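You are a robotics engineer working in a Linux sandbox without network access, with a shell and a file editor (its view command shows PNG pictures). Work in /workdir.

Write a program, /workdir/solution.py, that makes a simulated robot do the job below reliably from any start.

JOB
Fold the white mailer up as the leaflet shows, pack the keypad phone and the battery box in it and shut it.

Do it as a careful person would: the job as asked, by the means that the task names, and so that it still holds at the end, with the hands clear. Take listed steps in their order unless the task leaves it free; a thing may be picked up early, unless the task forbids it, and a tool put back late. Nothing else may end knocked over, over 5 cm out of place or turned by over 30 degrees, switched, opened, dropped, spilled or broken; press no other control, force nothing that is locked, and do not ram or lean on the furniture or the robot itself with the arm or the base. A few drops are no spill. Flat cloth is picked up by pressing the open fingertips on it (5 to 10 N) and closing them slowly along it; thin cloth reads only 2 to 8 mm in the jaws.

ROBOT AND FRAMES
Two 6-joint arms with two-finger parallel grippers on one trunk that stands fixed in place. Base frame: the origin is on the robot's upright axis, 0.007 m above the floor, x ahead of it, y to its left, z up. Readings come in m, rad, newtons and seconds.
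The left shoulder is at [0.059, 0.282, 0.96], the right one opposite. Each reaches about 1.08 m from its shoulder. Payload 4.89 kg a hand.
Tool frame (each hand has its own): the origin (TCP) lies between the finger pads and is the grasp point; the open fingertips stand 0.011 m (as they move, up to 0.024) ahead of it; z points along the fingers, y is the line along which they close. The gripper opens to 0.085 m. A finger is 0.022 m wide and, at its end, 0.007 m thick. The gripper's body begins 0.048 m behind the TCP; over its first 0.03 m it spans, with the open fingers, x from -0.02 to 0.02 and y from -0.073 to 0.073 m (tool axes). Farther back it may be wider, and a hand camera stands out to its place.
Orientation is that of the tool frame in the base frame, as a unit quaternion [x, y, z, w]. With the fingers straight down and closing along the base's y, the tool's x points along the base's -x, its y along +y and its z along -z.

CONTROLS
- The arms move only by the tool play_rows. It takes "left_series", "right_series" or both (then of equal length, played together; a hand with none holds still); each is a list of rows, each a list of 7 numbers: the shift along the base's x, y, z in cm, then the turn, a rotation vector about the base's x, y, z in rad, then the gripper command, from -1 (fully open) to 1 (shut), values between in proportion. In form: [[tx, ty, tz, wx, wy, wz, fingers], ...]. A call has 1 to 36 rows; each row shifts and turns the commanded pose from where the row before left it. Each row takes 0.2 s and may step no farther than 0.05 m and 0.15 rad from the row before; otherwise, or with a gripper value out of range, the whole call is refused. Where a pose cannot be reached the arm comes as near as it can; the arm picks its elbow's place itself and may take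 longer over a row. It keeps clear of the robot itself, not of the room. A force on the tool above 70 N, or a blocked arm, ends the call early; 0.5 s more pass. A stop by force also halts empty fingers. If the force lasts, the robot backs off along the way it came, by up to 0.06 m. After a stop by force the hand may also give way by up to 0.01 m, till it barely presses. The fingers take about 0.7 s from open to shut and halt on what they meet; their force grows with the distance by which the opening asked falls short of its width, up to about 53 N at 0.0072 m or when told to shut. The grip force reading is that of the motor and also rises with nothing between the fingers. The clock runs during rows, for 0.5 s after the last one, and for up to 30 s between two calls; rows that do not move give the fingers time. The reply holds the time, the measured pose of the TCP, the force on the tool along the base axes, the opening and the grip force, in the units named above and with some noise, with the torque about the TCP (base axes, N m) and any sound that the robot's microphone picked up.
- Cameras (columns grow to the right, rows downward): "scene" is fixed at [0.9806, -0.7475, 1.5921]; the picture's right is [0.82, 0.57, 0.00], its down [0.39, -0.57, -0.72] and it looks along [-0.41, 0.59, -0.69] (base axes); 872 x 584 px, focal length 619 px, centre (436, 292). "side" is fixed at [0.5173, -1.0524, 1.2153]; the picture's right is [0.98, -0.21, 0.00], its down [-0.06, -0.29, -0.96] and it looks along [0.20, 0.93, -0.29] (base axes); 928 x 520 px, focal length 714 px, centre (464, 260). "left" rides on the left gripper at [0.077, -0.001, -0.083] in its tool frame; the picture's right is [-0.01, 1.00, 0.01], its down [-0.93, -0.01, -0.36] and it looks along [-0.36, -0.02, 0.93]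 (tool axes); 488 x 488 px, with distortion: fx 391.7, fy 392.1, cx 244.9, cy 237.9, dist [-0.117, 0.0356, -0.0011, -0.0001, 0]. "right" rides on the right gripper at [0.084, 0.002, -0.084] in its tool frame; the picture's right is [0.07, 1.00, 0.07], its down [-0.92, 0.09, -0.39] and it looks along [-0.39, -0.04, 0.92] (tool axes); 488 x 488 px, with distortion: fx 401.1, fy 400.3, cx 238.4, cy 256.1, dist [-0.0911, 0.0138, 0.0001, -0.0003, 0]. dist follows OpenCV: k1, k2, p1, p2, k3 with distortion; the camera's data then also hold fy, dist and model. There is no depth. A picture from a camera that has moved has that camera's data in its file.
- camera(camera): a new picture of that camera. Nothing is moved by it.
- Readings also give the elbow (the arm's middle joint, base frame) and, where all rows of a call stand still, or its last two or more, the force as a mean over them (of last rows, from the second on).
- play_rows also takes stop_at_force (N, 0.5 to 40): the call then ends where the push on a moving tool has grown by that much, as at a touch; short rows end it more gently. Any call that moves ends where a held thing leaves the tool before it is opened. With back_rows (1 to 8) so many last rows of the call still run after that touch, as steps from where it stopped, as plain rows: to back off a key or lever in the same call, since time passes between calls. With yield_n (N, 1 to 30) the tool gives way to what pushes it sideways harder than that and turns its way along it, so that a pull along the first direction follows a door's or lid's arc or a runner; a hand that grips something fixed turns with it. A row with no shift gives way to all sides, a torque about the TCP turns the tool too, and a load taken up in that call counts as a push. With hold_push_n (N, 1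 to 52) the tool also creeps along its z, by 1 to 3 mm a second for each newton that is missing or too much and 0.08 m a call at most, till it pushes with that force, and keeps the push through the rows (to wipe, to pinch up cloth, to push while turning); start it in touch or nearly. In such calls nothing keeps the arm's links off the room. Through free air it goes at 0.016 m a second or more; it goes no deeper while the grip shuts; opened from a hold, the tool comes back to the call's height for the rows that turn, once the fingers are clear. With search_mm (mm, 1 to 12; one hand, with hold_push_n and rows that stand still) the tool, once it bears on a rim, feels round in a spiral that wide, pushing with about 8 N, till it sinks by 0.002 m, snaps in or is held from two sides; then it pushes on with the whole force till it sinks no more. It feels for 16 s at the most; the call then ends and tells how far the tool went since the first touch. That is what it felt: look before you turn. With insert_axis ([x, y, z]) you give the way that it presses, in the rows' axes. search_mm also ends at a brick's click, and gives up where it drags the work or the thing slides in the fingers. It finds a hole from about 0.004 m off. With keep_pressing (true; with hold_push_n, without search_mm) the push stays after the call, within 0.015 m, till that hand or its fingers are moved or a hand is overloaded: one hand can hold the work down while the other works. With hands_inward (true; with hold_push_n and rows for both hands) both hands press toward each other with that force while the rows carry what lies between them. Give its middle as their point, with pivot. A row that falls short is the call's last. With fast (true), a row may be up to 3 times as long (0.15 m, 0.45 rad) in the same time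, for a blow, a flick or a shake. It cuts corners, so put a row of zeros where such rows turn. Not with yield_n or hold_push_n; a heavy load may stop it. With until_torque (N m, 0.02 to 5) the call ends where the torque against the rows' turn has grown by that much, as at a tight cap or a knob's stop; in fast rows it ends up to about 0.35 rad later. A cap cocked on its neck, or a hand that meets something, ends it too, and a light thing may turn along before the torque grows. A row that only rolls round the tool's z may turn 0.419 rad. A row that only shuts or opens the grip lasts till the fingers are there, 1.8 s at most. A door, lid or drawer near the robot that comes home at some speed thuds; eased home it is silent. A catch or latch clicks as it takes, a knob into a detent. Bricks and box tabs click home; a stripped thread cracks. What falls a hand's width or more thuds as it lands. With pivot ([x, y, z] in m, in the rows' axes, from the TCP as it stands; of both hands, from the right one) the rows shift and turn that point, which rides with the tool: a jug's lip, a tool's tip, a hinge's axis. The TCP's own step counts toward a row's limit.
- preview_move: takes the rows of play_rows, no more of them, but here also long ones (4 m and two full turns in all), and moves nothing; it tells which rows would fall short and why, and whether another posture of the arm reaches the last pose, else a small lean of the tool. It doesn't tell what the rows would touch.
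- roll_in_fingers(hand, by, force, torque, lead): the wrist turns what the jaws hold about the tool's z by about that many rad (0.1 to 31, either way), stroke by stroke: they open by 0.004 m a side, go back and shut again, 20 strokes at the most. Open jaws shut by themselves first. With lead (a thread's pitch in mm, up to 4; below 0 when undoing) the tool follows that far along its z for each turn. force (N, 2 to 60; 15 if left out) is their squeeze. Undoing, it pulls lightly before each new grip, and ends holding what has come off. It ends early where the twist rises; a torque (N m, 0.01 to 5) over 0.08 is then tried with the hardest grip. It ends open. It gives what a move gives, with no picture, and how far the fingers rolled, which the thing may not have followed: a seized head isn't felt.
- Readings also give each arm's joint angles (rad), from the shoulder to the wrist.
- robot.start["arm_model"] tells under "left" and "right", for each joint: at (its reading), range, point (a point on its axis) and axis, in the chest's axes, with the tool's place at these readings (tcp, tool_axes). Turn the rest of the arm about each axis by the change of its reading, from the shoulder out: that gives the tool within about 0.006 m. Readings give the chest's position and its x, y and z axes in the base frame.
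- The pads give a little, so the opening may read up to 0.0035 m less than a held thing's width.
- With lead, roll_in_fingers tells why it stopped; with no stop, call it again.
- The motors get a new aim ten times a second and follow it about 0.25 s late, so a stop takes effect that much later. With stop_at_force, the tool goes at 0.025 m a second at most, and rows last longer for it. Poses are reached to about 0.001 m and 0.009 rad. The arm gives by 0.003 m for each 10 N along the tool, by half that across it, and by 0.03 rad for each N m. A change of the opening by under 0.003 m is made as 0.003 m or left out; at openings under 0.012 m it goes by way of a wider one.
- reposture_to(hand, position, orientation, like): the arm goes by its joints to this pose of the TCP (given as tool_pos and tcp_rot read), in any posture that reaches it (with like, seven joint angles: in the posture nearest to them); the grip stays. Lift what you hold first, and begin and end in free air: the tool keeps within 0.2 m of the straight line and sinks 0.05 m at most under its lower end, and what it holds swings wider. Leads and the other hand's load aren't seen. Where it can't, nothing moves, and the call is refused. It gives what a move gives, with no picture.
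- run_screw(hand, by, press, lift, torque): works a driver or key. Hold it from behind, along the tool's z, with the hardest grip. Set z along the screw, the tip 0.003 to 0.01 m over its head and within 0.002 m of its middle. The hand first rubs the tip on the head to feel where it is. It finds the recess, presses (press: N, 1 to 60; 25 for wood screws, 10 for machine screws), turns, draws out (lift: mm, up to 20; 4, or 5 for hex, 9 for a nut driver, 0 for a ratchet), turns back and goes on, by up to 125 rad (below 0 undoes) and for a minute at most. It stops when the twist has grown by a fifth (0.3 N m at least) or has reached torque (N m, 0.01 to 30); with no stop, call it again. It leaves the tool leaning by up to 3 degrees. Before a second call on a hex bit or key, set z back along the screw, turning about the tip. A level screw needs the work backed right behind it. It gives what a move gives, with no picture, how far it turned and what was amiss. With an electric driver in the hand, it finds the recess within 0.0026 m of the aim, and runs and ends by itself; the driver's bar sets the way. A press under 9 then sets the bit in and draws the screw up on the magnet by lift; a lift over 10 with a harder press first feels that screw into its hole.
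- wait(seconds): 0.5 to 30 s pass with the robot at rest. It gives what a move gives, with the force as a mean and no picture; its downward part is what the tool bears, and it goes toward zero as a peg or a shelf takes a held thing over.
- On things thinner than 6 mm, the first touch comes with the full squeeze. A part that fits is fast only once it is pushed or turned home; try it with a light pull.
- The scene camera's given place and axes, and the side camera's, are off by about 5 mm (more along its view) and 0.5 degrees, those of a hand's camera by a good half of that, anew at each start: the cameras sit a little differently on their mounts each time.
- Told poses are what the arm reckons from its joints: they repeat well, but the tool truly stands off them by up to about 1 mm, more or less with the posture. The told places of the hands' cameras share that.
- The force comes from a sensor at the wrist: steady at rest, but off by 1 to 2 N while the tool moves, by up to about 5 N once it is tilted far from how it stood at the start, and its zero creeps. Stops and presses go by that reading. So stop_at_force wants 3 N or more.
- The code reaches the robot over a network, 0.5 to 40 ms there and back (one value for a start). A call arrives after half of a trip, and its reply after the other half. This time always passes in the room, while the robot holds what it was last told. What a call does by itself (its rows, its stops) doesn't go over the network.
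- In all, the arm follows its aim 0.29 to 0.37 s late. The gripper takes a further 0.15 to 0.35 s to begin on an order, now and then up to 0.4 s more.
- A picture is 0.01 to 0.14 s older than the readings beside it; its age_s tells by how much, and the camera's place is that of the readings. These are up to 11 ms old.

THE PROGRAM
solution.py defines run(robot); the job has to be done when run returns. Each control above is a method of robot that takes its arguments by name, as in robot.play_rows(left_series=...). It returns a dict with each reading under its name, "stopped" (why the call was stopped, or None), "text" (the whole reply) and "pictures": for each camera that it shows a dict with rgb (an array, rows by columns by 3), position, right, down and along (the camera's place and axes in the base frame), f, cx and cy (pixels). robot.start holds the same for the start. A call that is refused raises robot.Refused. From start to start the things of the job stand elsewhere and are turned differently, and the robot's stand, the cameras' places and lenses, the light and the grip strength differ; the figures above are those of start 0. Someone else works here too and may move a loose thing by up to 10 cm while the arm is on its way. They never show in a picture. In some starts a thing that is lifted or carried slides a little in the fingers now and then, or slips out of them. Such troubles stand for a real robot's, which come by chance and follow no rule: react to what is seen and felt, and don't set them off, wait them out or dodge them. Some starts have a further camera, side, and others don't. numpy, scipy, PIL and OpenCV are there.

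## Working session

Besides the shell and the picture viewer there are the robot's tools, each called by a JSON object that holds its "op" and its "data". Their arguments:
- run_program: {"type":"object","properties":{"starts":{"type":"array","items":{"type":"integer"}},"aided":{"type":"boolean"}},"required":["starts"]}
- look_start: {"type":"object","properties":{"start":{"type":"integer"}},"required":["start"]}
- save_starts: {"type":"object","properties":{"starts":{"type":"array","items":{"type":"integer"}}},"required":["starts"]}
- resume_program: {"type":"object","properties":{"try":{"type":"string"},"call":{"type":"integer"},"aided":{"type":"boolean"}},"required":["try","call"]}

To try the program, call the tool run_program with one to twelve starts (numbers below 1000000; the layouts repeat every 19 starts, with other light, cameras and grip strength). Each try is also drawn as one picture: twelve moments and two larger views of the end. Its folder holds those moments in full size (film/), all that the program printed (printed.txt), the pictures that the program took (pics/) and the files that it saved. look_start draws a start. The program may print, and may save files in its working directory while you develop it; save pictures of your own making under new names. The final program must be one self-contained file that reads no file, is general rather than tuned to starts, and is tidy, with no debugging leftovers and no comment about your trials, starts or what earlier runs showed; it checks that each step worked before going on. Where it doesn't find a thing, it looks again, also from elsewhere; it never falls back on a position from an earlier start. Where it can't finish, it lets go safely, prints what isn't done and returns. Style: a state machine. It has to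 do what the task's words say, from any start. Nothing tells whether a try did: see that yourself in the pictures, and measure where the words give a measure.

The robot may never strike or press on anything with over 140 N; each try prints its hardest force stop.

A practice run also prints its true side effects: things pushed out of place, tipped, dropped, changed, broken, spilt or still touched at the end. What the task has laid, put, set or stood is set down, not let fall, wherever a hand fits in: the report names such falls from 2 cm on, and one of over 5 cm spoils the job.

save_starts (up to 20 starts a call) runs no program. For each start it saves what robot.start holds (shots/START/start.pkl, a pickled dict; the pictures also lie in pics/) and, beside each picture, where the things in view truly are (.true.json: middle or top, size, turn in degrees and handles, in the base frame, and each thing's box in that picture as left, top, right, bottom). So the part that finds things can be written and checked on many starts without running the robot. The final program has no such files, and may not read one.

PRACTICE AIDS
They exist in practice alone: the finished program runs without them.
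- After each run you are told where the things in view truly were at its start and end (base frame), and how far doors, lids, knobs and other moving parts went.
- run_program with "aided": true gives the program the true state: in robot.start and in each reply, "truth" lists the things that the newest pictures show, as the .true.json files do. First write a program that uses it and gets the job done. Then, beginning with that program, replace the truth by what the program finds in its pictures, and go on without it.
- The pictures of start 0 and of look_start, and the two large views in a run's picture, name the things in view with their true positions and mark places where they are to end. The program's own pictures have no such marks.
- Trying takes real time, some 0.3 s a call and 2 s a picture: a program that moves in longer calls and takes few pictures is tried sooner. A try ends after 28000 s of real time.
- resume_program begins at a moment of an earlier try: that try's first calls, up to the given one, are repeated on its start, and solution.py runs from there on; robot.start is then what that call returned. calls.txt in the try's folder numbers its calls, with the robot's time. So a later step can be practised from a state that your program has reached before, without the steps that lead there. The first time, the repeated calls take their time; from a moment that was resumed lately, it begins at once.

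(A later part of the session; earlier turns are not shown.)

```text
truly, parts that move: white mailer right lid wing turns from 90 (shut) to 0 (open) degrees: 0 at the start, 0 to 162.6 on the way, 94.8 at the end; white mailer right back ear turns from 90 (shut) to 0 (open) degrees: 0 at the start, -18.5 to 159.8 on the way, 89.5 at the end; white mailer left front ear turns from 90 (shut) to 0 (open) degrees: -0 at the start, -23.8 to 161.1 on the way, 89.6 at the end; white mailer right inner wall turns from 90 (shut) to 0 (open) degrees: -0 at the start, -0 to 117.4 on the way, 89.3 at the end; white mailer right wall top turns from 90 (shut) to 0 (open) degrees: -0 at the start, -0 to 91.3 on the way, 90 at the end; white mailer right outer wall turns from 90 (shut) to 0 (open) degrees: -0 at the start, -0 to 90.5 on the way, 89.5 at the end; white mailer front wall turns from 90 (shut) to 0 (open) degrees: 0 at the start, 0 to 144.9 on the way, 89.3 at the end; white mailer lid turns from 90 (shut) to 0 (open) degrees: -0 at the start, -43.5 to 91.5 on the way, 91.5 at the end
The mailer is folded, packed and shut.

start 115: the program ran to its end; ended at 798 s after 407 calls; force stops 0; side effects: none; picture: runs/081_start115/film.png
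truly, at the start (base frame, m): white mailer middle [0.698, -0.191, 0.751], turned -1.0 degrees; keypad phone middle [0.451, 0.052, 0.758], turned -159.0 degrees; white mailer inside top [0.698, -0.187, 0.753], turned -1.0 degrees; battery box middle [0.806, -0.473, 0.758], turned 88.0 degrees; white mailer left lid wing middle [0.596, -0.023, 0.751], turned to 0.0 degrees (shut 90.0, open 0.0); white mailer tuck flap middle [0.701, 0.053, 0.751], turned to -0.0 degrees (shut 90.0, open 0.0); white mailer lid middle [0.7, -0.025, 0.751], turned to -0.0 degrees (shut 90.0, open 0.0); white mailer left back ear middle [0.585, -0.107, 0.751], turned to 0.0 degrees (shut 90.0, open 0.0); white mailer left front ear middle [0.583, -0.271, 0.751], turned to -0.0 degrees (shut 90.0, open 0.0); white mailer back wall middle [0.699, -0.107, 0.751], turned to -0.0 degrees (shut 90.0, open 0.0); white mailer front wall middle [0.697, -0.274, 0.751], turned to 0.0 degrees (shut 90.0, open 0.0); white mailer left wall top middle [0.542, -0.189, 0.751], turned to 0.0 degrees (shut 90.0, open 0.0); white mailer right lid wing middle [0.803, -0.026, 0.751], turned to 0.0 degrees (shut 90.0, open 0.0); white mailer left outer wall middle [0.575, -0.189, 0.751], turned to -0.0 degrees (shut 90.0, open 0.0); white mailer left inner wall middle [0.509, -0.188, 0.751], turned to 0.0 degrees (shut 90.0, open 0.0); white mailer right front ear middle [0.81, -0.274, 0.751], turned to -0.0 degrees (shut 90.0, open 0.0)
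truly, at the end (base frame, m): white mailer middle [0.625, -0.093, 0.751], turned -92.0 degrees; white mailer right wall top middle [0.622, -0.183, 0.81], turned to 89.2 degrees (shut 90.0, open 0.0); white mailer left wall top middle [0.628, -0.003, 0.81], turned to 92.2 degrees (shut 90.0, open 0.0); white mailer left front ear middle [0.597, -0.002, 0.78], turned to 89.7 degrees (shut 90.0, open 0.0); white mailer right outer wall middle [0.621, -0.186, 0.781], turned to 89.5 degrees (shut 90.0, open 0.0); white mailer left outer wall middle [0.628, 0.001, 0.781], turned to 89.5 degrees (shut 90.0, open 0.0); white mailer right lid wing middle [0.623, -0.174, 0.786], turned to 93.8 degrees (shut 90.0, open 0.0); white mailer left lid wing middle [0.628, -0.012, 0.786], turned to 93.5 degrees (shut 90.0, open 0.0); white mailer right inner wall middle [0.622, -0.179, 0.781], turned to 90.1 degrees (shut 90.0, open 0.0); white mailer left inner wall middle [0.627, -0.007, 0.781], turned to 87.1 degrees (shut 90.0, open 0.0); white mailer lid middle [0.625, -0.093, 0.808], turned to 91.5 degrees (shut 90.0, open 0.0); white mailer front wall middle [0.57, -0.091, 0.78], turned to 89.3 degrees (shut 90.0, open 0.0); white mailer tuck flap middle [0.573, -0.091, 0.779], turned to 88.1 degrees (shut 90.0, open 0.0); white mailer back wall middle [0.678, -0.095, 0.781], turned to 91.1 degrees (shut 90.0, open 0.0)
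truly, parts that move: white mailer left lid wing turns from 90 (shut) to 0 (open) degrees: 0 at the start, 0 to 161.7 on the way, 93.5 at the end; white mailer tuck flap turns from 90 (shut) to 0 (open) degrees: -0 at the start, -0.6 to 121.2 on the way, 88.1 at the end; white mailer lid turns from 90 (shut) to 0 (open) degrees: -0 at the start, -42.5 to 91.5 on the way, 91.5 at the end; white mailer left back ear turns from 90 (shut) to 0 (open) degrees: 0 at the start, -16.9 to 158.5 on the way, 89.5 at the end; white mailer left front ear turns from 90 (shut) to 0 (open) degrees: -0 at the start, -23.1 to 162.4 on the way, 89.7 at the end; white mailer back wall turns from 90 (shut) to 0 (open) degrees: -0 at the start, -0 to 143.8 on the way, 91.1 at the end; white mailer front wall turns from 90 (shut) to 0 (open) degrees: 0 at the start, 0 to 144.7 on the way, 89.3 at the end; white mailer left wall top turns from 90 (shut) to 0 (open) degrees: 0 at the start, 0 to 98.1 on the way, 92.2 at the end
The mailer is folded, packed and shut.

start 116: the program ran to its end; ended at 735 s after 379 calls; force stops 0; side effects: none; picture: runs/081_start116/film.png
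truly, at the start (base frame, m): white mailer middle [0.732, -0.029, 0.739], turned -105.0 degrees; keypad phone middle [0.637, 0.305, 0.746], turned -95.0 degrees; white mailer inside top [0.736, -0.03, 0.741], turned -105.0 degrees; battery box middle [0.839, -0.286, 0.746], turned 155.0 degrees; white mailer left front ear middle [0.682, 0.102, 0.739], turned to -0.0 degrees (shut 90.0, open 0.0); white mailer left inner wall middle [0.78, 0.153, 0.739], turned to 0.0 degrees (shut 90.0, open 0.0); white mailer left wall top middle [0.772, 0.122, 0.739], turned to 0.0 degrees (shut 90.0, open 0.0); white mailer left outer wall middle [0.764, 0.09, 0.739], turned to -0.0 degrees (shut 90.0, open 0.0); white mailer front wall middle [0.652, -0.008, 0.739], turned to 0.0 degrees (shut 90.0, open 0.0); white mailer left back ear middle [0.841, 0.06, 0.739], turned to 0.0 degrees (shut 90.0, open 0.0); leaflet middle [0.959, 0.251, 0.87], turned -56.0 degrees; white mailer right front ear middle [0.624, -0.118, 0.739], turned to -0.0 degrees (shut 90.0, open 0.0); white mailer back wall middle [0.813, -0.05, 0.739], turned to -0.0 degrees (shut 90.0, open 0.0); white mailer left lid wing middle [0.919, 0.029, 0.739], turned to 0.0 degrees (shut 90.0, open 0.0); white mailer right outer wall middle [0.701, -0.148, 0.739], turned to -0.0 degrees (shut 90.0, open 0.0); white mailer right wall top middle [0.693, -0.18, 0.739], turned to 0.0 degrees (shut 90.0, open 0.0)
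truly, at the end (base frame, m): white mailer left wall top middle [0.653, 0.121, 0.798], turned to 93.5 degrees (shut 90.0, open 0.0); white mailer right wall top middle [0.628, -0.058, 0.798], turned to 89.2 degrees (shut 90.0, open 0.0); white mailer left front ear middle [0.622, 0.125, 0.768], turned to 89.6 degrees (shut 90.0, open 0.0); white mailer left outer wall middle [0.653, 0.124, 0.769], turned to 89.6 degrees (shut 90.0, open 0.0); white mailer left lid wing middle [0.652, 0.111, 0.774], turned to 94.3 degrees (shut 90.0, open 0.0); white mailer right outer wall middle [0.628, -0.061, 0.769], turned to 89.5 degrees (shut 90.0, open 0.0); white mailer right lid wing middle [0.631, -0.048, 0.774], turned to 93.4 degrees (shut 90.0, open 0.0); white mailer left inner wall middle [0.652, 0.117, 0.769], turned to 85.8 degrees (shut 90.0, open 0.0); white mailer right inner wall middle [0.629, -0.054, 0.769], turned to 90.1 degrees (shut 90.0, open 0.0); white mailer lid middle [0.641, 0.032, 0.796], turned to 91.5 degrees (shut 90.0, open 0.0); white mailer front wall middle [0.587, 0.039, 0.769], turned to 89.4 degrees (shut 90.0, open 0.0); white mailer tuck flap middle [0.59, 0.039, 0.768], turned to 88.1 degrees (shut 90.0, open 0.0); white mailer back wall middle [0.693, 0.024, 0.769], turned to 91.0 degrees (shut 90.0, open 0.0); leaflet middle [0.959, 0.251, 0.87], turned -56.0 degrees
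truly, parts that move: white mailer left front ear turns from 90 (shut) to 0 (open) degrees: -0 at the start, -23.9 to 160 on the way, 89.6 at the end; white mailer left inner wall turns from 90 (shut) to 0 (open) degrees: 0 at the start, 0 to 109.2 on the way, 85.8 at the end; white mailer left wall top turns from 90 (shut) to 0 (open) degrees: 0 at the start, 0 to 98.3 on the way, 93.5 at the end; white mailer left outer wall turns from 90 (shut) to 0 (open) degrees: -0 at the start, -0.1 to 90.5 on the way, 89.6 at the end; white mailer front wall turns from 90 (shut) to 0 (open) degrees: 0 at the start, 0 to 145 on the way, 89.4 at the end; white mailer left back ear turns from 90 (shut) to 0 (open) degrees: 0 at the start, -15.9 to 159.8 on the way, 89.5 at the end; white mailer right front ear turns from 90 (shut) to 0 (open) degrees: -0 at the start, -23.9 to 161.4 on the way, 89.5 at the end; white mailer back wall turns from 90 (shut) to 0 (open) degrees: -0 at the start, -0 to 143.4 on the way, 91 at the end
The mailer is folded, packed and shut.

start 117: the program ran to its end; ended at 968 s after 481 calls; force stops 0; side effects: none; picture: runs/081_start117/film.png
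truly, at the start (base frame, m): white mailer middle [0.553, -0.416, 0.745], turned 114.0 degrees; keypad phone middle [0.547, -0.746, 0.752], turned -49.0 degrees; white mailer inside top [0.55, -0.418, 0.747], turned 114.0 degrees; battery box middle [0.386, -0.04, 0.753], turned -178.0 degrees; white mailer right inner wall middle [0.478, -0.244, 0.745], turned to 0.0 degrees (shut 90.0, open 0.0); white mailer right wall top middle [0.491, -0.273, 0.745], turned to 0.0 degrees (shut 90.0, open 0.0); white mailer left back ear middle [0.523, -0.553, 0.745], turned to 0.0 degrees (shut 90.0, open 0.0); white mailer back wall middle [0.477, -0.45, 0.745], turned to -0.0 degrees (shut 90.0, open 0.0); white mailer left lid wing middle [0.443, -0.577, 0.745], turned to 0.0 degrees (shut 90.0, open 0.0); white mailer lid middle [0.402, -0.482, 0.745], turned to -0.0 degrees (shut 90.0, open 0.0); white mailer right outer wall middle [0.504, -0.303, 0.745], turned to -0.0 degrees (shut 90.0, open 0.0); white mailer left outer wall middle [0.602, -0.529, 0.745], turned to -0.0 degrees (shut 90.0, open 0.0); white mailer right front ear middle [0.583, -0.279, 0.745], turned to -0.0 degrees (shut 90.0, open 0.0); white mailer left wall top middle [0.616, -0.559, 0.745], turned to 0.0 degrees (shut 90.0, open 0.0); white mailer left inner wall middle [0.629, -0.588, 0.745], turned to 0.0 degrees (shut 90.0, open 0.0); white mailer tuck flap middle [0.33, -0.514, 0.745], turned to -0.0 degrees (shut 90.0, open 0.0)
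truly, at the end (base frame, m): white mailer right wall top middle [0.544, -0.147, 0.804], turned to 93.3 degrees (shut 90.0, open 0.0); white mailer left wall top middle [0.477, 0.021, 0.804], turned to 89.6 degrees (shut 90.0, open 0.0); white mailer right outer wall middle [0.546, -0.15, 0.775], turned to 89.5 degrees (shut 90.0, open 0.0); white mailer left outer wall middle [0.476, 0.024, 0.775], turned to 89.5 degrees (shut 90.0, open 0.0); white mailer right lid wing middle [0.541, -0.137, 0.78], turned to 94.4 degrees (shut 90.0, open 0.0); white mailer left lid wing middle [0.482, 0.012, 0.78], turned to 93.7 degrees (shut 90.0, open 0.0); white mailer right inner wall middle [0.543, -0.143, 0.775], turned to 86.0 degrees (shut 90.0, open 0.0); white mailer left inner wall middle [0.479, 0.017, 0.775], turned to 89.7 degrees (shut 90.0, open 0.0); white mailer lid middle [0.511, -0.063, 0.802], turned to 91.4 degrees (shut 90.0, open 0.0); white mailer front wall middle [0.46, -0.083, 0.774], turned to 89.3 degrees (shut 90.0, open 0.0); white mailer tuck flap middle [0.463, -0.082, 0.773], turned to 88.2 degrees (shut 90.0, open 0.0); white mailer back wall middle [0.56, -0.043, 0.775], turned to 91.1 degrees (shut 90.0, open 0.0); leaflet middle [0.868, -0.318, 0.876], turned -85.0 degrees
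truly, parts that move: white mailer right inner wall turns from 90 (shut) to 0 (open) degrees: 0 at the start, 0 to 99.7 on the way, 86 at the end; white mailer right wall top turns from 90 (shut) to 0 (open) degrees: 0 at the start, 0 to 99.2 on the way, 93.3 at the end; white mailer left back ear turns from 90 (shut) to 0 (open) degrees: 0 at the start, -20.2 to 157.8 on the way, 89.5 at the end; white mailer back wall turns from 90 (shut) to 0 (open) degrees: -0 at the start, -0 to 145.1 on the way, 91.1 at the end; white mailer left lid wing turns from 90 (shut) to 0 (open) degrees: 0 at the start, 0 to 161.8 on the way, 93.7 at the end; white mailer lid turns from 90 (shut) to 0 (open) degrees: -0 at the start, -44.7 to 91.4 on the way, 91.4 at the end; white mailer right outer wall turns from 90 (shut) to 0 (open) degrees: -0 at the start, -0.1 to 90.5 on the way, 89.5 at the end; white mailer left outer wall turns from 90 (shut) to 0 (open) degrees: -0 at the start, -0 to 90.5 on the way, 89.5 at the end
The mailer is folded, packed and shut.

start 118: the program ran to its end; ended at 763 s after 380 calls; force stops 0; side effects: none; picture: runs/081_start118/film.png
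truly, at the start (base frame, m): white mailer middle [0.637, 0.159, 0.737], turned -18.0 degrees; keypad phone middle [0.981, 0.038, 0.744], turned -55.0 degrees; white mailer inside top [0.639, 0.163, 0.739], turned -18.0 degrees; battery box middle [0.431, 0.506, 0.744], turned 133.0 degrees; white mailer left lid wing middle [0.589, 0.348, 0.737], turned to 0.0 degrees (shut 90.0, open 0.0); light switch rocker middle [0.703, 0.748, 1.188], turned to 7.0 degrees (shut -7.0, open 7.0); white mailer tuck flap middle [0.712, 0.391, 0.737], turned to -0.0 degrees (shut 90.0, open 0.0); white mailer left back ear middle [0.554, 0.272, 0.737], turned to 0.0 degrees (shut 90.0, open 0.0); white mailer lid middle [0.688, 0.317, 0.737], turned to -0.0 degrees (shut 90.0, open 0.0); white mailer left inner wall middle [0.458, 0.216, 0.737], turned to 0.0 degrees (shut 90.0, open 0.0); white mailer left wall top middle [0.489, 0.206, 0.737], turned to 0.0 degrees (shut 90.0, open 0.0); white mailer back wall middle [0.663, 0.239, 0.737], turned to -0.0 degrees (shut 90.0, open 0.0); white mailer left outer wall middle [0.52, 0.196, 0.737], turned to -0.0 degrees (shut 90.0, open 0.0)
truly, at the end (base frame, m): white mailer left wall top middle [0.673, 0.241, 0.796], turned to 93.2 degrees (shut 90.0, open 0.0); white mailer right wall top middle [0.622, 0.068, 0.796], turned to 87.1 degrees (shut 90.0, open 0.0); white mailer left outer wall middle [0.674, 0.244, 0.767], turned to 89.6 degrees (shut 90.0, open 0.0); white mailer right outer wall middle [0.621, 0.065, 0.767], turned to 89.5 degrees (shut 90.0, open 0.0); white mailer left lid wing middle [0.672, 0.232, 0.772], turned to 93.2 degrees (shut 90.0, open 0.0); white mailer right lid wing middle [0.626, 0.077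, 0.772], turned to 92.9 degrees (shut 90.0, open 0.0); white mailer right inner wall middle [0.623, 0.072, 0.767], turned to 92.2 degrees (shut 90.0, open 0.0); white mailer left inner wall middle [0.672, 0.237, 0.767], turned to 86.1 degrees (shut 90.0, open 0.0); white mailer lid middle [0.648, 0.154, 0.794], turned to 91.5 degrees (shut 90.0, open 0.0); leaflet middle [0.915, 0.456, 0.868], turned -33.0 degrees; white mailer front wall middle [0.596, 0.17, 0.766], turned to 89.3 degrees (shut 90.0, open 0.0); white mailer tuck flap middle [0.599, 0.169, 0.765], turned to 88.1 degrees (shut 90.0, open 0.0); white mailer back wall middle [0.699, 0.139, 0.767], turned to 91.1 degrees (shut 90.0, open 0.0); light switch rocker middle [0.703, 0.748, 1.188], turned to 7.0 degrees (shut -7.0, open 7.0)
truly, parts that move: white mailer left lid wing turns from 90 (shut) to 0 (open) degrees: 0 at the start, 0 to 161.1 on the way, 93.2 at the end; light switch rocker turns from -7 (shut) to 7 (open) degrees: 7 at the start, 7 to 7 on the way, 7 at the end; white mailer tuck flap turns from 90 (shut) to 0 (open) degrees: -0 at the start, -0.3 to 122.4 on the way, 88.1 at the end; white mailer left back ear turns from 90 (shut) to 0 (open) degrees: 0 at the start, -15 to 161.6 on the way, 89.5 at the end; white mailer lid turns from 90 (shut) to 0 (open) degrees: -0 at the start, -43.4 to 91.5 on the way, 91.5 at the end; white mailer left inner wall turns from 90 (shut) to 0 (open) degrees: 0 at the start, 0 to 107.5 on the way, 86.1 at the end; white mailer left wall top turns from 90 (shut) to 0 (open) degrees: 0 at the start, 0 to 98.4 on the way, 93.2 at the end; white mailer back wall turns from 90 (shut) to 0 (open) degrees: -0 at the start, -0 to 143.3 on the way, 91.1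 at the end
The mailer is folded, packed and shut.

start 119: the program ran to its end; ended at 950 s after 475 calls; force stops 0; side effects: none; picture: runs/081_start119/film.png
truly, at the start (base frame, m): white mailer middle [0.593, -0.541, 0.732], turned 132.0 degrees; keypad phone middle [0.706, -0.107, 0.739], turned 97.0 degrees; white mailer inside top [0.59, -0.544, 0.733], turned 132.0 degrees; battery box middle [0.815, -0.754, 0.74], turned 47.0 degrees; white mailer right back ear middle [0.456, -0.512, 0.732], turned to 0.0 degrees (shut 90.0, open 0.0); white mailer right lid wing middle [0.401, -0.576, 0.732], turned to 0.0 degrees (shut 90.0, open 0.0); white mailer back wall middle [0.531, -0.597, 0.732], turned to -0.0 degrees (shut 90.0, open 0.0); white mailer lid middle [0.471, -0.652, 0.732], turned to -0.0 degrees (shut 90.0, open 0.0); white mailer right outer wall middle [0.51, -0.45, 0.732], turned to -0.0 degrees (shut 90.0, open 0.0); white mailer right wall top middle [0.488, -0.426, 0.732], turned to 0.0 degrees (shut 90.0, open 0.0); white mailer right inner wall middle [0.466, -0.402, 0.732], turned to 0.0 degrees (shut 90.0, open 0.0); white mailer tuck flap middle [0.413, -0.705, 0.732], turned to -0.0 degrees (shut 90.0, open 0.0); white mailer right front ear middle [0.577, -0.402, 0.732], turned to -0.0 degrees (shut 90.0, open 0.0); white mailer left back ear middle [0.609, -0.68, 0.732], turned to 0.0 degrees (shut 90.0, open 0.0); white mailer left lid wing middle [0.54, -0.729, 0.732], turned to 0.0 degrees (shut 90.0, open 0.0); white mailer front wall middle [0.654, -0.485, 0.732], turned to 0.0 degrees (shut 90.0, open 0.0)
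truly, at the end (base frame, m): white mailer right wall top middle [0.61, -0.24, 0.791], turned to 93.1 degrees (shut 90.0, open 0.0); white mailer left wall top middle [0.576, -0.063, 0.791], turned to 89.7 degrees (shut 90.0, open 0.0); white mailer right outer wall middle [0.611, -0.243, 0.762], turned to 89.6 degrees (shut 90.0, open 0.0); white mailer right lid wing middle [0.609, -0.23, 0.767], turned to 94.1 degrees (shut 90.0, open 0.0); white mailer left outer wall middle [0.576, -0.059, 0.762], turned to 89.5 degrees (shut 90.0, open 0.0); white mailer left lid wing middle [0.579, -0.072, 0.767], turned to 93.5 degrees (shut 90.0, open 0.0); white mailer right inner wall middle [0.609, -0.236, 0.762], turned to 86.2 degrees (shut 90.0, open 0.0); white mailer left inner wall middle [0.577, -0.066, 0.762], turned to 89.6 degrees (shut 90.0, open 0.0); white mailer lid middle [0.594, -0.151, 0.789], turned to 91.5 degrees (shut 90.0, open 0.0); white mailer front wall middle [0.54, -0.161, 0.761], turned to 89.3 degrees (shut 90.0, open 0.0); white mailer tuck flap middle [0.543, -0.161, 0.76], turned to 88.1 degrees (shut 90.0, open 0.0); white mailer back wall middle [0.646, -0.141, 0.762], turned to 91.0 degrees (shut 90.0, open 0.0); leaflet middle [0.981, -0.4, 0.863], turned -74.0 degrees
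truly, parts that move: white mailer right back ear turns from 90 (shut) to 0 (open) degrees: 0 at the start, -16.8 to 158.1 on the way, 89.5 at the end; white mailer right lid wing turns from 90 (shut) to 0 (open) degrees: 0 at the start, 0 to 162.5 on the way, 94.1 at the end; white mailer back wall turns from 90 (shut) to 0 (open) degrees: -0 at the start, -0 to 143.8 on the way, 91 at the end; white mailer lid turns from 90 (shut) to 0 (open) degrees: -0 at the start, -44.7 to 91.5 on the way, 91.5 at the end; white mailer right outer wall turns from 90 (shut) to 0 (open) degrees: -0 at the start, -0.1 to 90.5 on the way, 89.6 at the end; white mailer right wall top turns from 90 (shut) to 0 (open) degrees: 0 at the start, 0 to 98.2 on the way, 93.1 at the end; white mailer right inner wall turns from 90 (shut) to 0 (open) degrees: 0 at the start, 0 to 109.9 on the way, 86.2 at the end; white mailer tuck flap turns from 90 (shut) to 0 (open) degrees: -0 at the start, -0.7 to 124.5 on the way, 88.1 at the end
The mailer is folded, packed and shut.

start 120: the program ran to its end; ended at 765 s after 396 calls; force stops 0; side effects: none; picture: runs/081_start120/film.png
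truly, at the start (base frame, m): white mailer middle [0.551, 0.033, 0.735], turned -110.0 degrees; keypad phone middle [0.63, 0.306, 0.741], turned 33.0 degrees; white mailer inside top [0.555, 0.032, 0.736], turned -110.0 degrees; battery box middle [0.631, -0.318, 0.743], turned -145.0 degrees; white mailer right inner wall middle [0.488, -0.144, 0.735], turned to 0.0 degrees (shut 90.0, open 0.0); white mailer right wall top middle [0.499, -0.113, 0.735], turned to 0.0 degrees (shut 90.0, open 0.0); white mailer right back ear middle [0.59, -0.101, 0.735], turned to 0.0 degrees (shut 90.0, open 0.0); white mailer right outer wall middle [0.51, -0.083, 0.735], turned to -0.0 degrees (shut 90.0, open 0.0); white mailer right lid wing middle [0.673, -0.12, 0.735], turned to 0.0 degrees (shut 90.0, open 0.0); white mailer right front ear middle [0.436, -0.046, 0.735], turned to -0.0 degrees (shut 90.0, open 0.0); white mailer back wall middle [0.63, 0.005, 0.735], turned to -0.0 degrees (shut 90.0, open 0.0); white mailer left inner wall middle [0.614, 0.211, 0.735], turned to 0.0 degrees (shut 90.0, open 0.0); white mailer left wall top middle [0.603, 0.18, 0.735], turned to 0.0 degrees (shut 90.0, open 0.0); white mailer lid middle [0.707, -0.022, 0.735], turned to -0.0 degrees (shut 90.0, open 0.0); white mailer left front ear middle [0.512, 0.168, 0.735], turned to -0.0 degrees (shut 90.0, open 0.0); white mailer front wall middle [0.473, 0.061, 0.735], turned to 0.0 degrees (shut 90.0, open 0.0)
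truly, at the end (base frame, m): white mailer right wall top middle [0.519, -0.098, 0.794], turned to 93.6 degrees (shut 90.0, open 0.0); white mailer left wall top middle [0.556, 0.079, 0.794], turned to 89.4 degrees (shut 90.0, open 0.0); white mailer right outer wall middle [0.519, -0.101, 0.765], turned to 89.6 degrees (shut 90.0, open 0.0); white mailer left outer wall middle [0.557, 0.082, 0.765], turned to 89.5 degrees (shut 90.0, open 0.0); white mailer right lid wing middle [0.522, -0.089, 0.77], turned to 93.2 degrees (shut 90.0, open 0.0); white mailer left lid wing middle [0.555, 0.069, 0.77], turned to 93.5 degrees (shut 90.0, open 0.0); white mailer left inner wall middle [0.555, 0.075, 0.765], turned to 89.9 degrees (shut 90.0, open 0.0); white mailer right inner wall middle [0.52, -0.094, 0.765], turned to 85.7 degrees (shut 90.0, open 0.0); white mailer lid middle [0.538, -0.01, 0.792], turned to 91.5 degrees (shut 90.0, open 0.0); white mailer front wall middle [0.484, 0.002, 0.764], turned to 89.3 degrees (shut 90.0, open 0.0); white mailer tuck flap middle [0.487, 0.001, 0.763], turned to 88.1 degrees (shut 90.0, open 0.0); white mailer back wall middle [0.59, -0.02, 0.765], turned to 91.1 degrees (shut 90.0, open 0.0)
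truly, parts that move: white mailer right inner wall turns from 90 (shut) to 0 (open) degrees: 0 at the start, 0 to 107.2 on the way, 85.7 at the end; white mailer right wall top turns from 90 (shut) to 0 (open) degrees: 0 at the start, 0 to 98.1 on the way, 93.6 at the end; white mailer right back ear turns from 90 (shut) to 0 (open) degrees: 0 at the start, -20.3 to 161.2 on the way, 89.5 at the end; white mailer right outer wall turns from 90 (shut) to 0 (open) degrees: -0 at the start, -0.1 to 90.5 on the way, 89.6 at the end; white mailer right lid wing turns from 90 (shut) to 0 (open) degrees: 0 at the start, 0 to 161.8 on the way, 93.2 at the end; white mailer right front ear turns from 90 (shut) to 0 (open) degrees: -0 at the start, -25.7 to 160.9 on the way, 89.5 at the end; white mailer back wall turns from 90 (shut) to 0 (open) degrees: -0 at the start, -0 to 145.2 on the way, 91.1 at the end; white mailer left inner wall turns from 90 (shut) to 0 (open) degrees: 0 at the start, 0 to 114 on the way, 89.9 at the end
pack: the battery box has been moved
The mailer is folded, packed and shut.

start 121: the program ran to its end; ended at 924 s after 478 calls; force stops 0; side effects: none; picture: runs/081_start121/film.png
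truly, at the start (base frame, m): white mailer middle [0.731, -0.131, 0.75], turned 14.0 degrees; keypad phone middle [0.525, 0.102, 0.757], turned 46.0 degrees; white mailer inside top [0.73, -0.127, 0.752], turned 14.0 degrees; battery box middle [1.02, -0.339, 0.758], turned -15.0 degrees; white mailer left lid wing middle [0.59, 0.005, 0.75], turned to 0.0 degrees (shut 90.0, open 0.0); white mailer left front ear middle [0.641, -0.239, 0.75], turned to -0.0 degrees (shut 90.0, open 0.0); white mailer tuck flap middle [0.672, 0.105, 0.75], turned to -0.0 degrees (shut 90.0, open 0.0); white mailer lid middle [0.691, 0.029, 0.75], turned to -0.0 degrees (shut 90.0, open 0.0); white mailer left back ear middle [0.601, -0.079, 0.75], turned to 0.0 degrees (shut 90.0, open 0.0); white mailer left inner wall middle [0.549, -0.177, 0.75], turned to -0.0 degrees (shut 90.0, open 0.0); white mailer left wall top middle [0.58, -0.169, 0.75], turned to -0.0 degrees (shut 90.0, open 0.0); white mailer left outer wall middle [0.612, -0.161, 0.75], turned to -0.0 degrees (shut 90.0, open 0.0); white mailer back wall middle [0.711, -0.05, 0.75], turned to -0.0 degrees (shut 90.0, open 0.0); white mailer front wall middle [0.751, -0.212, 0.75], turned to 0.0 degrees (shut 90.0, open 0.0); white mailer right lid wing middle [0.791, 0.055, 0.75], turned to 0.0 degrees (shut 90.0, open 0.0); white mailer right back ear middle [0.821, -0.024, 0.75], turned to 0.0 degrees (shut 90.0, open 0.0)
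truly, at the end (base frame, m): white mailer middle [0.633, 0.005, 0.75], turned -91.0 degrees; white mailer left wall top middle [0.634, 0.095, 0.809], turned to 90.9 degrees (shut 90.0, open 0.0); white mailer right wall top middle [0.631, -0.085, 0.809], turned to 89.2 degrees (shut 90.0, open 0.0); white mailer left outer wall middle [0.634, 0.098, 0.78], turned to 89.5 degrees (shut 90.0, open 0.0); white mailer right outer wall middle [0.631, -0.089, 0.78], turned to 89.5 degrees (shut 90.0, open 0.0); white mailer left lid wing middle [0.635, 0.085, 0.785], turned to 93.8 degrees (shut 90.0, open 0.0); white mailer right lid wing middle [0.632, -0.075, 0.785], turned to 94.5 degrees (shut 90.0, open 0.0); white mailer left inner wall middle [0.634, 0.091, 0.78], turned to 88.4 degrees (shut 90.0, open 0.0); white mailer right inner wall middle [0.631, -0.082, 0.78], turned to 90.1 degrees (shut 90.0, open 0.0); white mailer lid middle [0.633, 0.005, 0.807], turned to 91.5 degrees (shut 90.0, open 0.0); white mailer front wall middle [0.578, 0.006, 0.779], turned to 89.3 degrees (shut 90.0, open 0.0); white mailer tuck flap middle [0.581, 0.006, 0.778], turned to 88.1 degrees (shut 90.0, open 0.0); white mailer back wall middle [0.686, 0.004, 0.78], turned to 91.1 degrees (shut 90.0, open 0.0)
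truly, parts that move: white mailer left lid wing turns from 90 (shut) to 0 (open) degrees: 0 at the start, 0 to 162.2 on the way, 93.8 at the end; white mailer left front ear turns from 90 (shut) to 0 (open) degrees: -0 at the start, -21.3 to 162.1 on the way, 89.5 at the end; white mailer tuck flap turns from 90 (shut) to 0 (open) degrees: -0 at the start, -0.8 to 120.6 on the way, 88.1 at the end; white mailer lid turns from 90 (shut) to 0 (open) degrees: -0 at the start, -43.4 to 91.5 on the way, 91.5 at the end; white mailer left back ear turns from 90 (shut) to 0 (open) degrees: 0 at the start, -18.8 to 158.9 on the way, 89.5 at the end; white mailer left inner wall turns from 90 (shut) to 0 (open) degrees: -0 at the start, -0 to 109.7 on the way, 88.4 at the end; white mailer left wall top turns from 90 (shut) to 0 (open) degrees: -0 at the start, -0 to 99.1 on the way, 90.9 at the end; white mailer left outer wall turns from 90 (shut) to 0 (open) degrees: -0 at the start, -0.1 to 90.5 on the way, 89.5 at the end
pack: the phone has been moved
The mailer is folded, packed and shut.

start 122: the program ran to its end; ended at 866 s after 435 calls; force stops 0; side effects: none; picture: runs/081_start122/film.png
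truly, at the start (base frame, m): white mailer middle [0.725, -0.241, 0.745], turned 65.0 degrees; keypad phone middle [0.555, 0.069, 0.752], turned -75.0 degrees; white mailer inside top [0.721, -0.239, 0.747], turned 65.0 degrees; battery box middle [0.935, -0.427, 0.753], turned 74.0 degrees; white mailer left lid wing middle [0.531, -0.265, 0.745], turned to 0.0 degrees (shut 90.0, open 0.0); white mailer left back ear middle [0.602, -0.31, 0.745], turned to 0.0 degrees (shut 90.0, open 0.0); white mailer right lid wing middle [0.618, -0.077, 0.745], turned to 0.0 degrees (shut 90.0, open 0.0); white mailer left inner wall middle [0.645, -0.412, 0.745], turned to 0.0 degrees (shut 90.0, open 0.0); white mailer left wall top middle [0.659, -0.383, 0.745], turned to -0.0 degrees (shut 90.0, open 0.0); white mailer left outer wall middle [0.673, -0.353, 0.745], turned to -0.0 degrees (shut 90.0, open 0.0); white mailer tuck flap middle [0.504, -0.138, 0.745], turned to -0.0 degrees (shut 90.0, open 0.0); white mailer right back ear middle [0.698, -0.103, 0.745], turned to 0.0 degrees (shut 90.0, open 0.0); white mailer lid middle [0.575, -0.171, 0.745], turned to -0.0 degrees (shut 90.0, open 0.0); white mailer back wall middle [0.649, -0.206, 0.745], turned to -0.0 degrees (shut 90.0, open 0.0); white mailer left front ear middle [0.751, -0.379, 0.745], turned to -0.0 degrees (shut 90.0, open 0.0); white mailer right inner wall middle [0.804, -0.071, 0.745], turned to 0.0 degrees (shut 90.0, open 0.0)
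truly, at the end (base frame, m): white mailer left wall top middle [0.596, 0.057, 0.804], turned to 93.3 degrees (shut 90.0, open 0.0); white mailer right wall top middle [0.563, -0.12, 0.804], turned to 91.4 degrees (shut 90.0, open 0.0); white mailer left outer wall middle [0.596, 0.061, 0.775], turned to 89.5 degrees (shut 90.0, open 0.0); white mailer left lid wing middle [0.595, 0.048, 0.78], turned to 92.4 degrees (shut 90.0, open 0.0); white mailer right front ear middle [0.533, -0.114, 0.774], turned to 89.5 degrees (shut 90.0, open 0.0); white mailer right outer wall middle [0.562, -0.123, 0.775], turned to 89.5 degrees (shut 90.0, open 0.0); white mailer right lid wing middle [0.565, -0.11, 0.78], turned to 94.6 degrees (shut 90.0, open 0.0); white mailer left inner wall middle [0.595, 0.054, 0.775], turned to 86.0 degrees (shut 90.0, open 0.0); white mailer right inner wall middle [0.563, -0.116, 0.775], turned to 87.9 degrees (shut 90.0, open 0.0); white mailer lid middle [0.58, -0.031, 0.802], turned to 91.5 degrees (shut 90.0, open 0.0); white mailer front wall middle [0.526, -0.021, 0.775], turned to 89.4 degrees (shut 90.0, open 0.0); white mailer tuck flap middle [0.529, -0.022, 0.774], turned to 88.1 degrees (shut 90.0, open 0.0); white mailer back wall middle [0.632, -0.041, 0.775], turned to 91.1 degrees (shut 90.0, open 0.0); light switch rocker middle [0.917, 0.347, 1.197], turned to 7.0 degrees (shut -7.0, open 7.0); leaflet middle [0.938, 0.076, 0.876], turned -49.0 degrees
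truly, parts that move: white mailer left lid wing turns from 90 (shut) to 0 (open) degrees: 0 at the start, 0 to 160.3 on the way, 92.4 at the end; white mailer left back ear turns from 90 (shut) to 0 (open) degrees: 0 at the start, -15.7 to 159.6 on the way, 89.5 at the end; white mailer right lid wing turns from 90 (shut) to 0 (open) degrees: 0 at the start, 0 to 163.5 on the way, 94.6 at the end; white mailer left inner wall turns from 90 (shut) to 0 (open) degrees: 0 at the start, 0 to 102.1 on the way, 86 at the end; white mailer left wall top turns from 90 (shut) to 0 (open) degrees: -0 at the start, -0 to 98.1 on the way, 93.3 at the end; white mailer left outer wall turns from 90 (shut) to 0 (open) degrees: -0 at the start, -0.1 to 90.5 on the way, 89.5 at the end; white mailer tuck flap turns from 90 (shut) to 0 (open) degrees: -0 at the start, -0.3 to 124.5 on the way, 88.1 at the end; white mailer right back ear turns from 90 (shut) to 0 (open) degrees: 0 at the start, -15.7 to 161.8 on the way, 89.5 at the end
The mailer is folded, packed and shut.

start 123: the program ran to its end; ended at 735 s after 376 calls; force stops 0; side effects: none; picture: runs/081_start123/film.png
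truly, at the start (base frame, m): white mailer middle [0.593, 0.061, 0.743], turned -72.0 degrees; keypad phone middle [0.413, 0.19, 0.749], turned -54.0 degrees; white mailer inside top [0.597, 0.062, 0.744], turned -72.0 degrees; battery box middle [0.822, -0.224, 0.749], turned 171.0 degrees; white mailer left inner wall middle [0.536, 0.24, 0.743], turned to 0.0 degrees (shut 90.0, open 0.0); white mailer left wall top middle [0.546, 0.209, 0.743], turned to 0.0 degrees (shut 90.0, open 0.0); white mailer left back ear middle [0.637, 0.194, 0.743], turned to 0.0 degrees (shut 90.0, open 0.0); white mailer left outer wall middle [0.556, 0.178, 0.743], turned to -0.0 degrees (shut 90.0, open 0.0); white mailer left lid wing middle [0.72, 0.21, 0.743], turned to 0.0 degrees (shut 90.0, open 0.0); white mailer left front ear middle [0.48, 0.144, 0.743], turned to -0.0 degrees (shut 90.0, open 0.0); white mailer right front ear middle [0.55, -0.073, 0.743], turned to -0.0 degrees (shut 90.0, open 0.0); white mailer right inner wall middle [0.651, -0.118, 0.743], turned to 0.0 degrees (shut 90.0, open 0.0); white mailer right wall top middle [0.641, -0.088, 0.743], turned to 0.0 degrees (shut 90.0, open 0.0); white mailer right outer wall middle [0.631, -0.056, 0.743], turned to -0.0 degrees (shut 90.0, open 0.0); white mailer back wall middle [0.673, 0.086, 0.743], turned to -0.0 degrees (shut 90.0, open 0.0); white mailer lid middle [0.751, 0.111, 0.743], turned to -0.0 degrees (shut 90.0, open 0.0)
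truly, at the end (base frame, m): white mailer middle [0.615, 0.06, 0.743], turned -95.0 degrees; white mailer left wall top middle [0.623, 0.15, 0.801], turned to 92.8 degrees (shut 90.0, open 0.0); white mailer right wall top middle [0.608, -0.03, 0.802], turned to 91.3 degrees (shut 90.0, open 0.0); white mailer left outer wall middle [0.624, 0.154, 0.772], turned to 89.5 degrees (shut 90.0, open 0.0); white mailer left lid wing middle [0.623, 0.141, 0.778], turned to 93.3 degrees (shut 90.0, open 0.0); white mailer right outer wall middle [0.607, -0.033, 0.772], turned to 89.5 degrees (shut 90.0, open 0.0); white mailer right lid wing middle [0.609, -0.02, 0.778], turned to 93.9 degrees (shut 90.0, open 0.0); white mailer left inner wall middle [0.623, 0.146, 0.772], turned to 86.5 degrees (shut 90.0, open 0.0); white mailer right inner wall middle [0.608, -0.026, 0.772], turned to 88.0 degrees (shut 90.0, open 0.0); white mailer lid middle [0.616, 0.06, 0.799], turned to 91.5 degrees (shut 90.0, open 0.0); white mailer front wall middle [0.561, 0.065, 0.772], turned to 89.4 degrees (shut 90.0, open 0.0); white mailer tuck flap middle [0.564, 0.065, 0.771], turned to 88.1 degrees (shut 90.0, open 0.0); white mailer back wall middle [0.669, 0.056, 0.772], turned to 91.0 degrees (shut 90.0, open 0.0); leaflet middle [0.95, 0.263, 0.874], turned -50.0 degrees
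truly, parts that move: white mailer left inner wall turns from 90 (shut) to 0 (open) degrees: 0 at the start, 0 to 106.3 on the way, 86.5 at the end; white mailer left wall top turns from 90 (shut) to 0 (open) degrees: 0 at the start, 0 to 99.1 on the way, 92.8 at the end; white mailer left back ear turns from 90 (shut) to 0 (open) degrees: 0 at the start, -17.3 to 160.1 on the way, 89.6 at the end; white mailer left outer wall turns from 90 (shut) to 0 (open) degrees: -0 at the start, -0.1 to 90.5 on the way, 89.5 at the end; white mailer left lid wing turns from 90 (shut) to 0 (open) degrees: 0 at the start, 0 to 161.6 on the way, 93.3 at the end; white mailer left front ear turns from 90 (shut) to 0 (open) degrees: -0 at the start, -22.6 to 162.3 on the way, 89.5 at the end; white mailer right front ear turns from 90 (shut) to 0 (open) degrees: -0 at the start, -22.6 to 160.6 on the way, 89.5 at the end; white mailer right inner wall turns from 90 (shut) to 0 (open) degrees: 0 at the start, 0 to 116.7 on the way, 88 at the end
The mailer is folded, packed and shut.
```

```bash
cd /workdir; ls runs/081_start112 runs/081_start112/film; ls runs/081_start112/pics | wc -l; ls runs/081_start112/pics | tail -50 | tr '\n' ' '; tail -5 runs/081_start112/calls.txt
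```

```text
runs/081_start112:
calls.txt
film
film.png
pics
printed.txt
solution.py

runs/081_start112/film:
00_0s.png
01_49s.png
02_97s.png
03_145s.png
04_216s.png
05_302s.png
06_425s.png
07_498s.png
08_581s.png
09_671s.png
10_778s.png
11_868s.png
228
374_side.json 374_side.png 376_right.json 376_right.png 382_left.json 382_left.png 383_right.json 383_right.png 384_scene.json 384_scene.png 385_side.json 385_side.png 396_left.json 396_left.png 397_right.json 397_right.png 398_scene.json 398_scene.png 399_side.json 399_side.png 410_left.json 410_left.png 411_right.json 411_right.png 412_scene.json 412_scene.png 413_side.json 413_side.png 427_right.json 427_right.png 428_scene.json 428_scene.png 429_side.json 429_side.png 448_left.json 448_left.png 449_right.json 449_right.png 450_scene.json 450_scene.png 451_side.json 451_side.png 456_left.json 456_left.png 457_right.json 457_right.png 458_scene.json 458_scene.png 459_side.json 459_side.png 413 868.3 s play_rows
414 868.3 s camera
415 868.3 s camera
416 868.4 s camera
417 868.4 s camera
```

View /workdir/runs/081_start120/film.png

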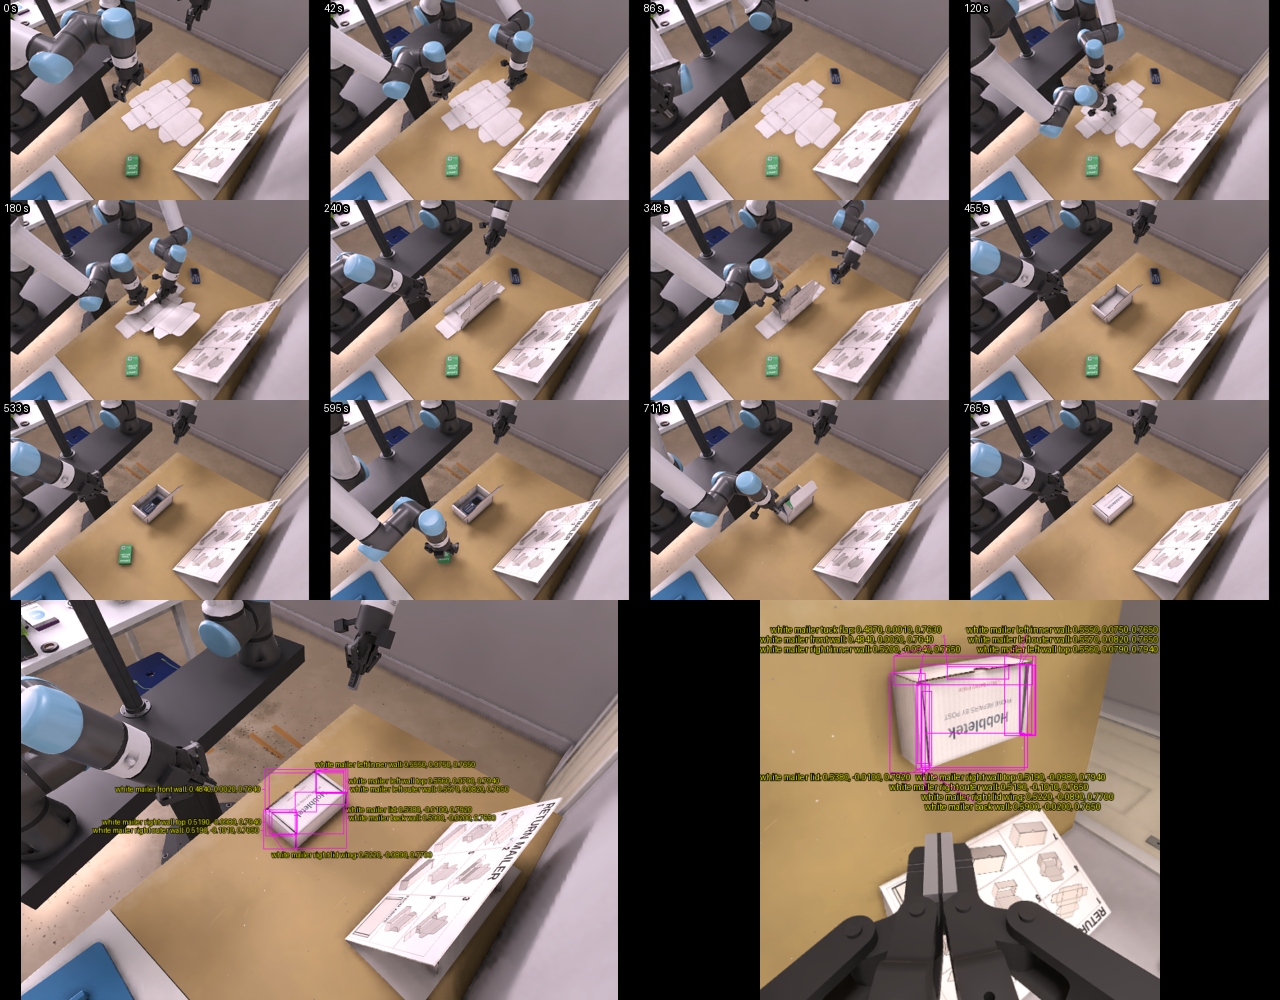

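```bash
cd /workdir && cat > mont.py <<'EOF'
import sys,glob,re,numpy as np,cv2,os
run=sys.argv[1]; A=[];B=[]
for d in sorted(glob.glob(f'runs/{run}_*')):
    hands=sorted(glob.glob(d+'/pics/*_left.png')+glob.glob(d+'/pics/*_right.png'),key=lambda p:int(os.path.basename(p).split('_')[0]))
    def tile(p):
        im=cv2.resize(cv2.imread(p)[0:330,40:450],(328,264)); cv2.putText(im,d[-3:]+' '+os.path.basename(p)[:-4],(4,16),0,0.5,(0,0,255),2); return im
    A.append(tile(hands[-9])); B.append(tile(hands[-1]))
for n,T in(('in',A),('end',B)):
    while len(T)%4: T.append(T[0]*0)
    cv2.imwrite(f'v/{n}.png',np.vstack([np.hstack(T[i:i+4]) for i in range(0,len(T),4)]))
EOF
python3 mont.py 081
```

```text
(no output)
```

View /workdir/v/in.png

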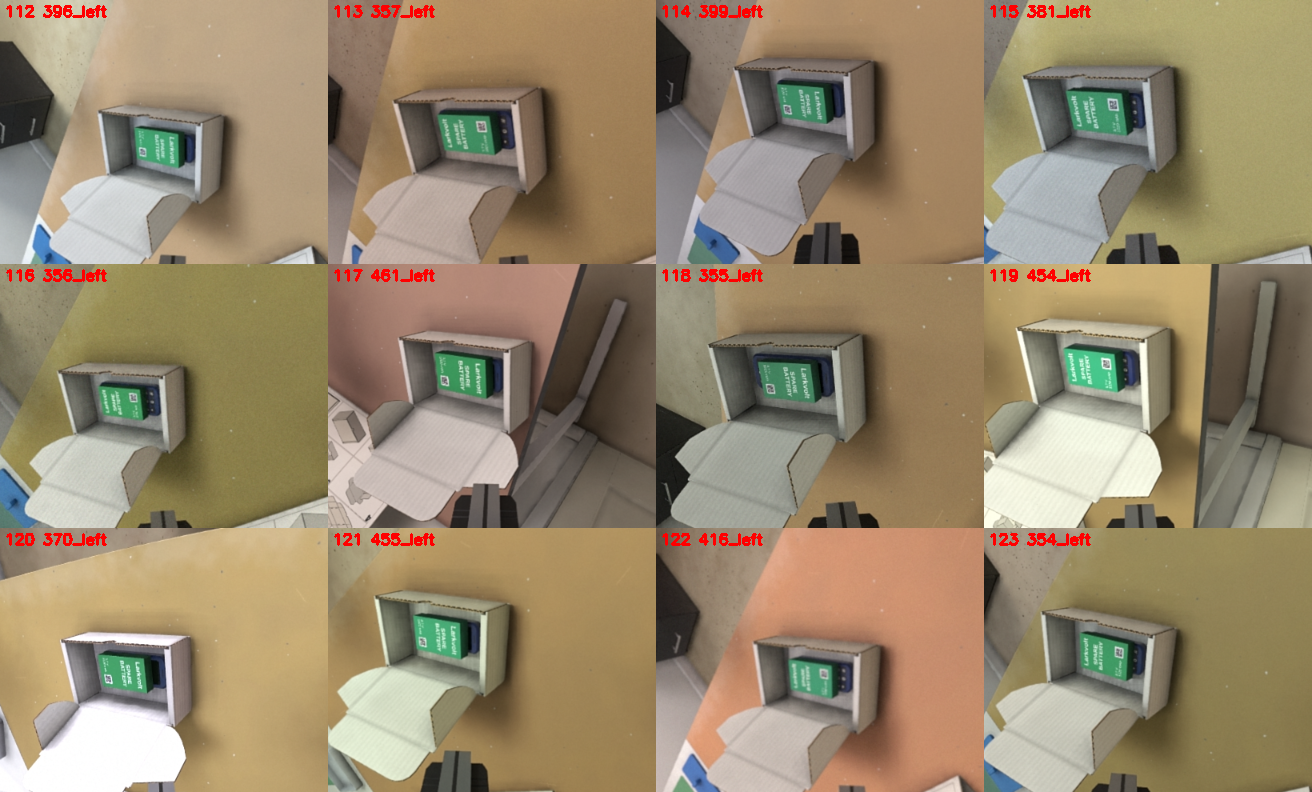

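View /workdir/v/end.png

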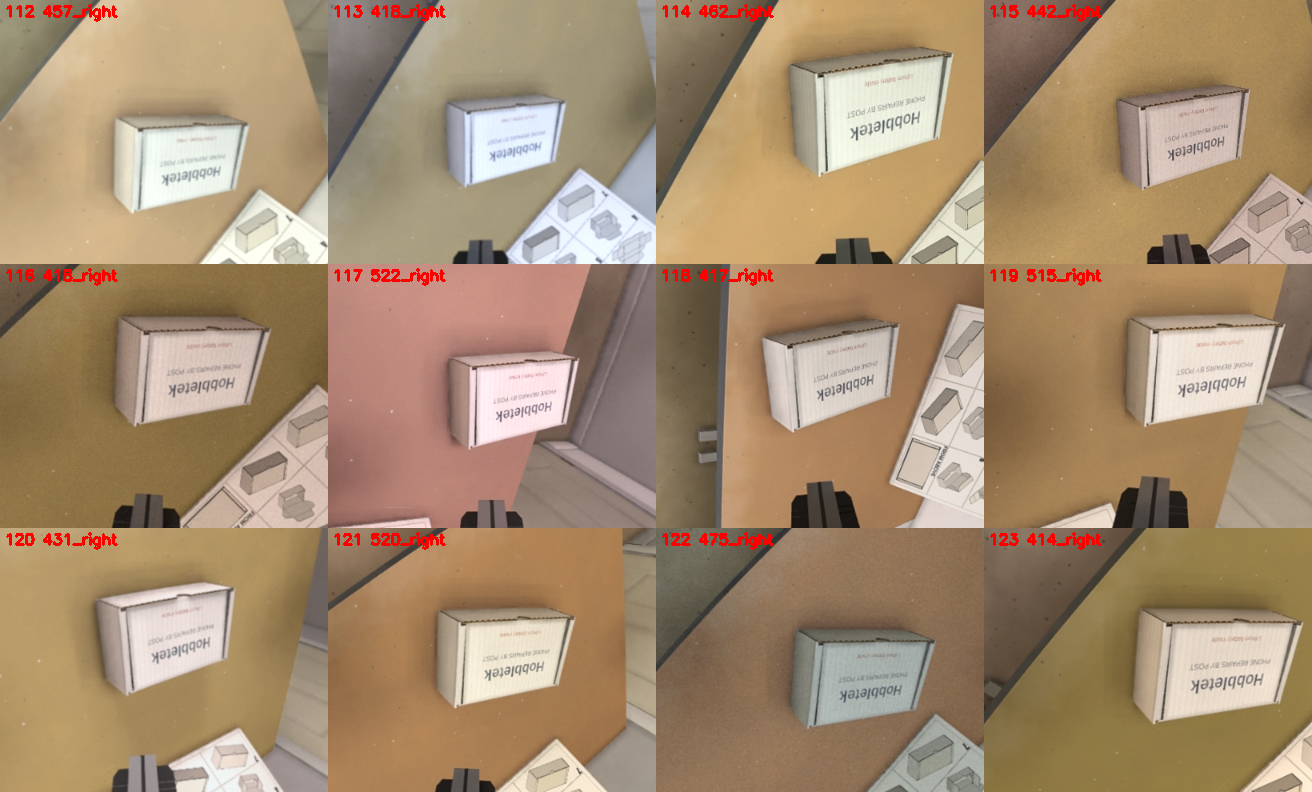

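```bash
cd /workdir; cmp solution.py solution_v12.py && echo same
```

```text
same
```

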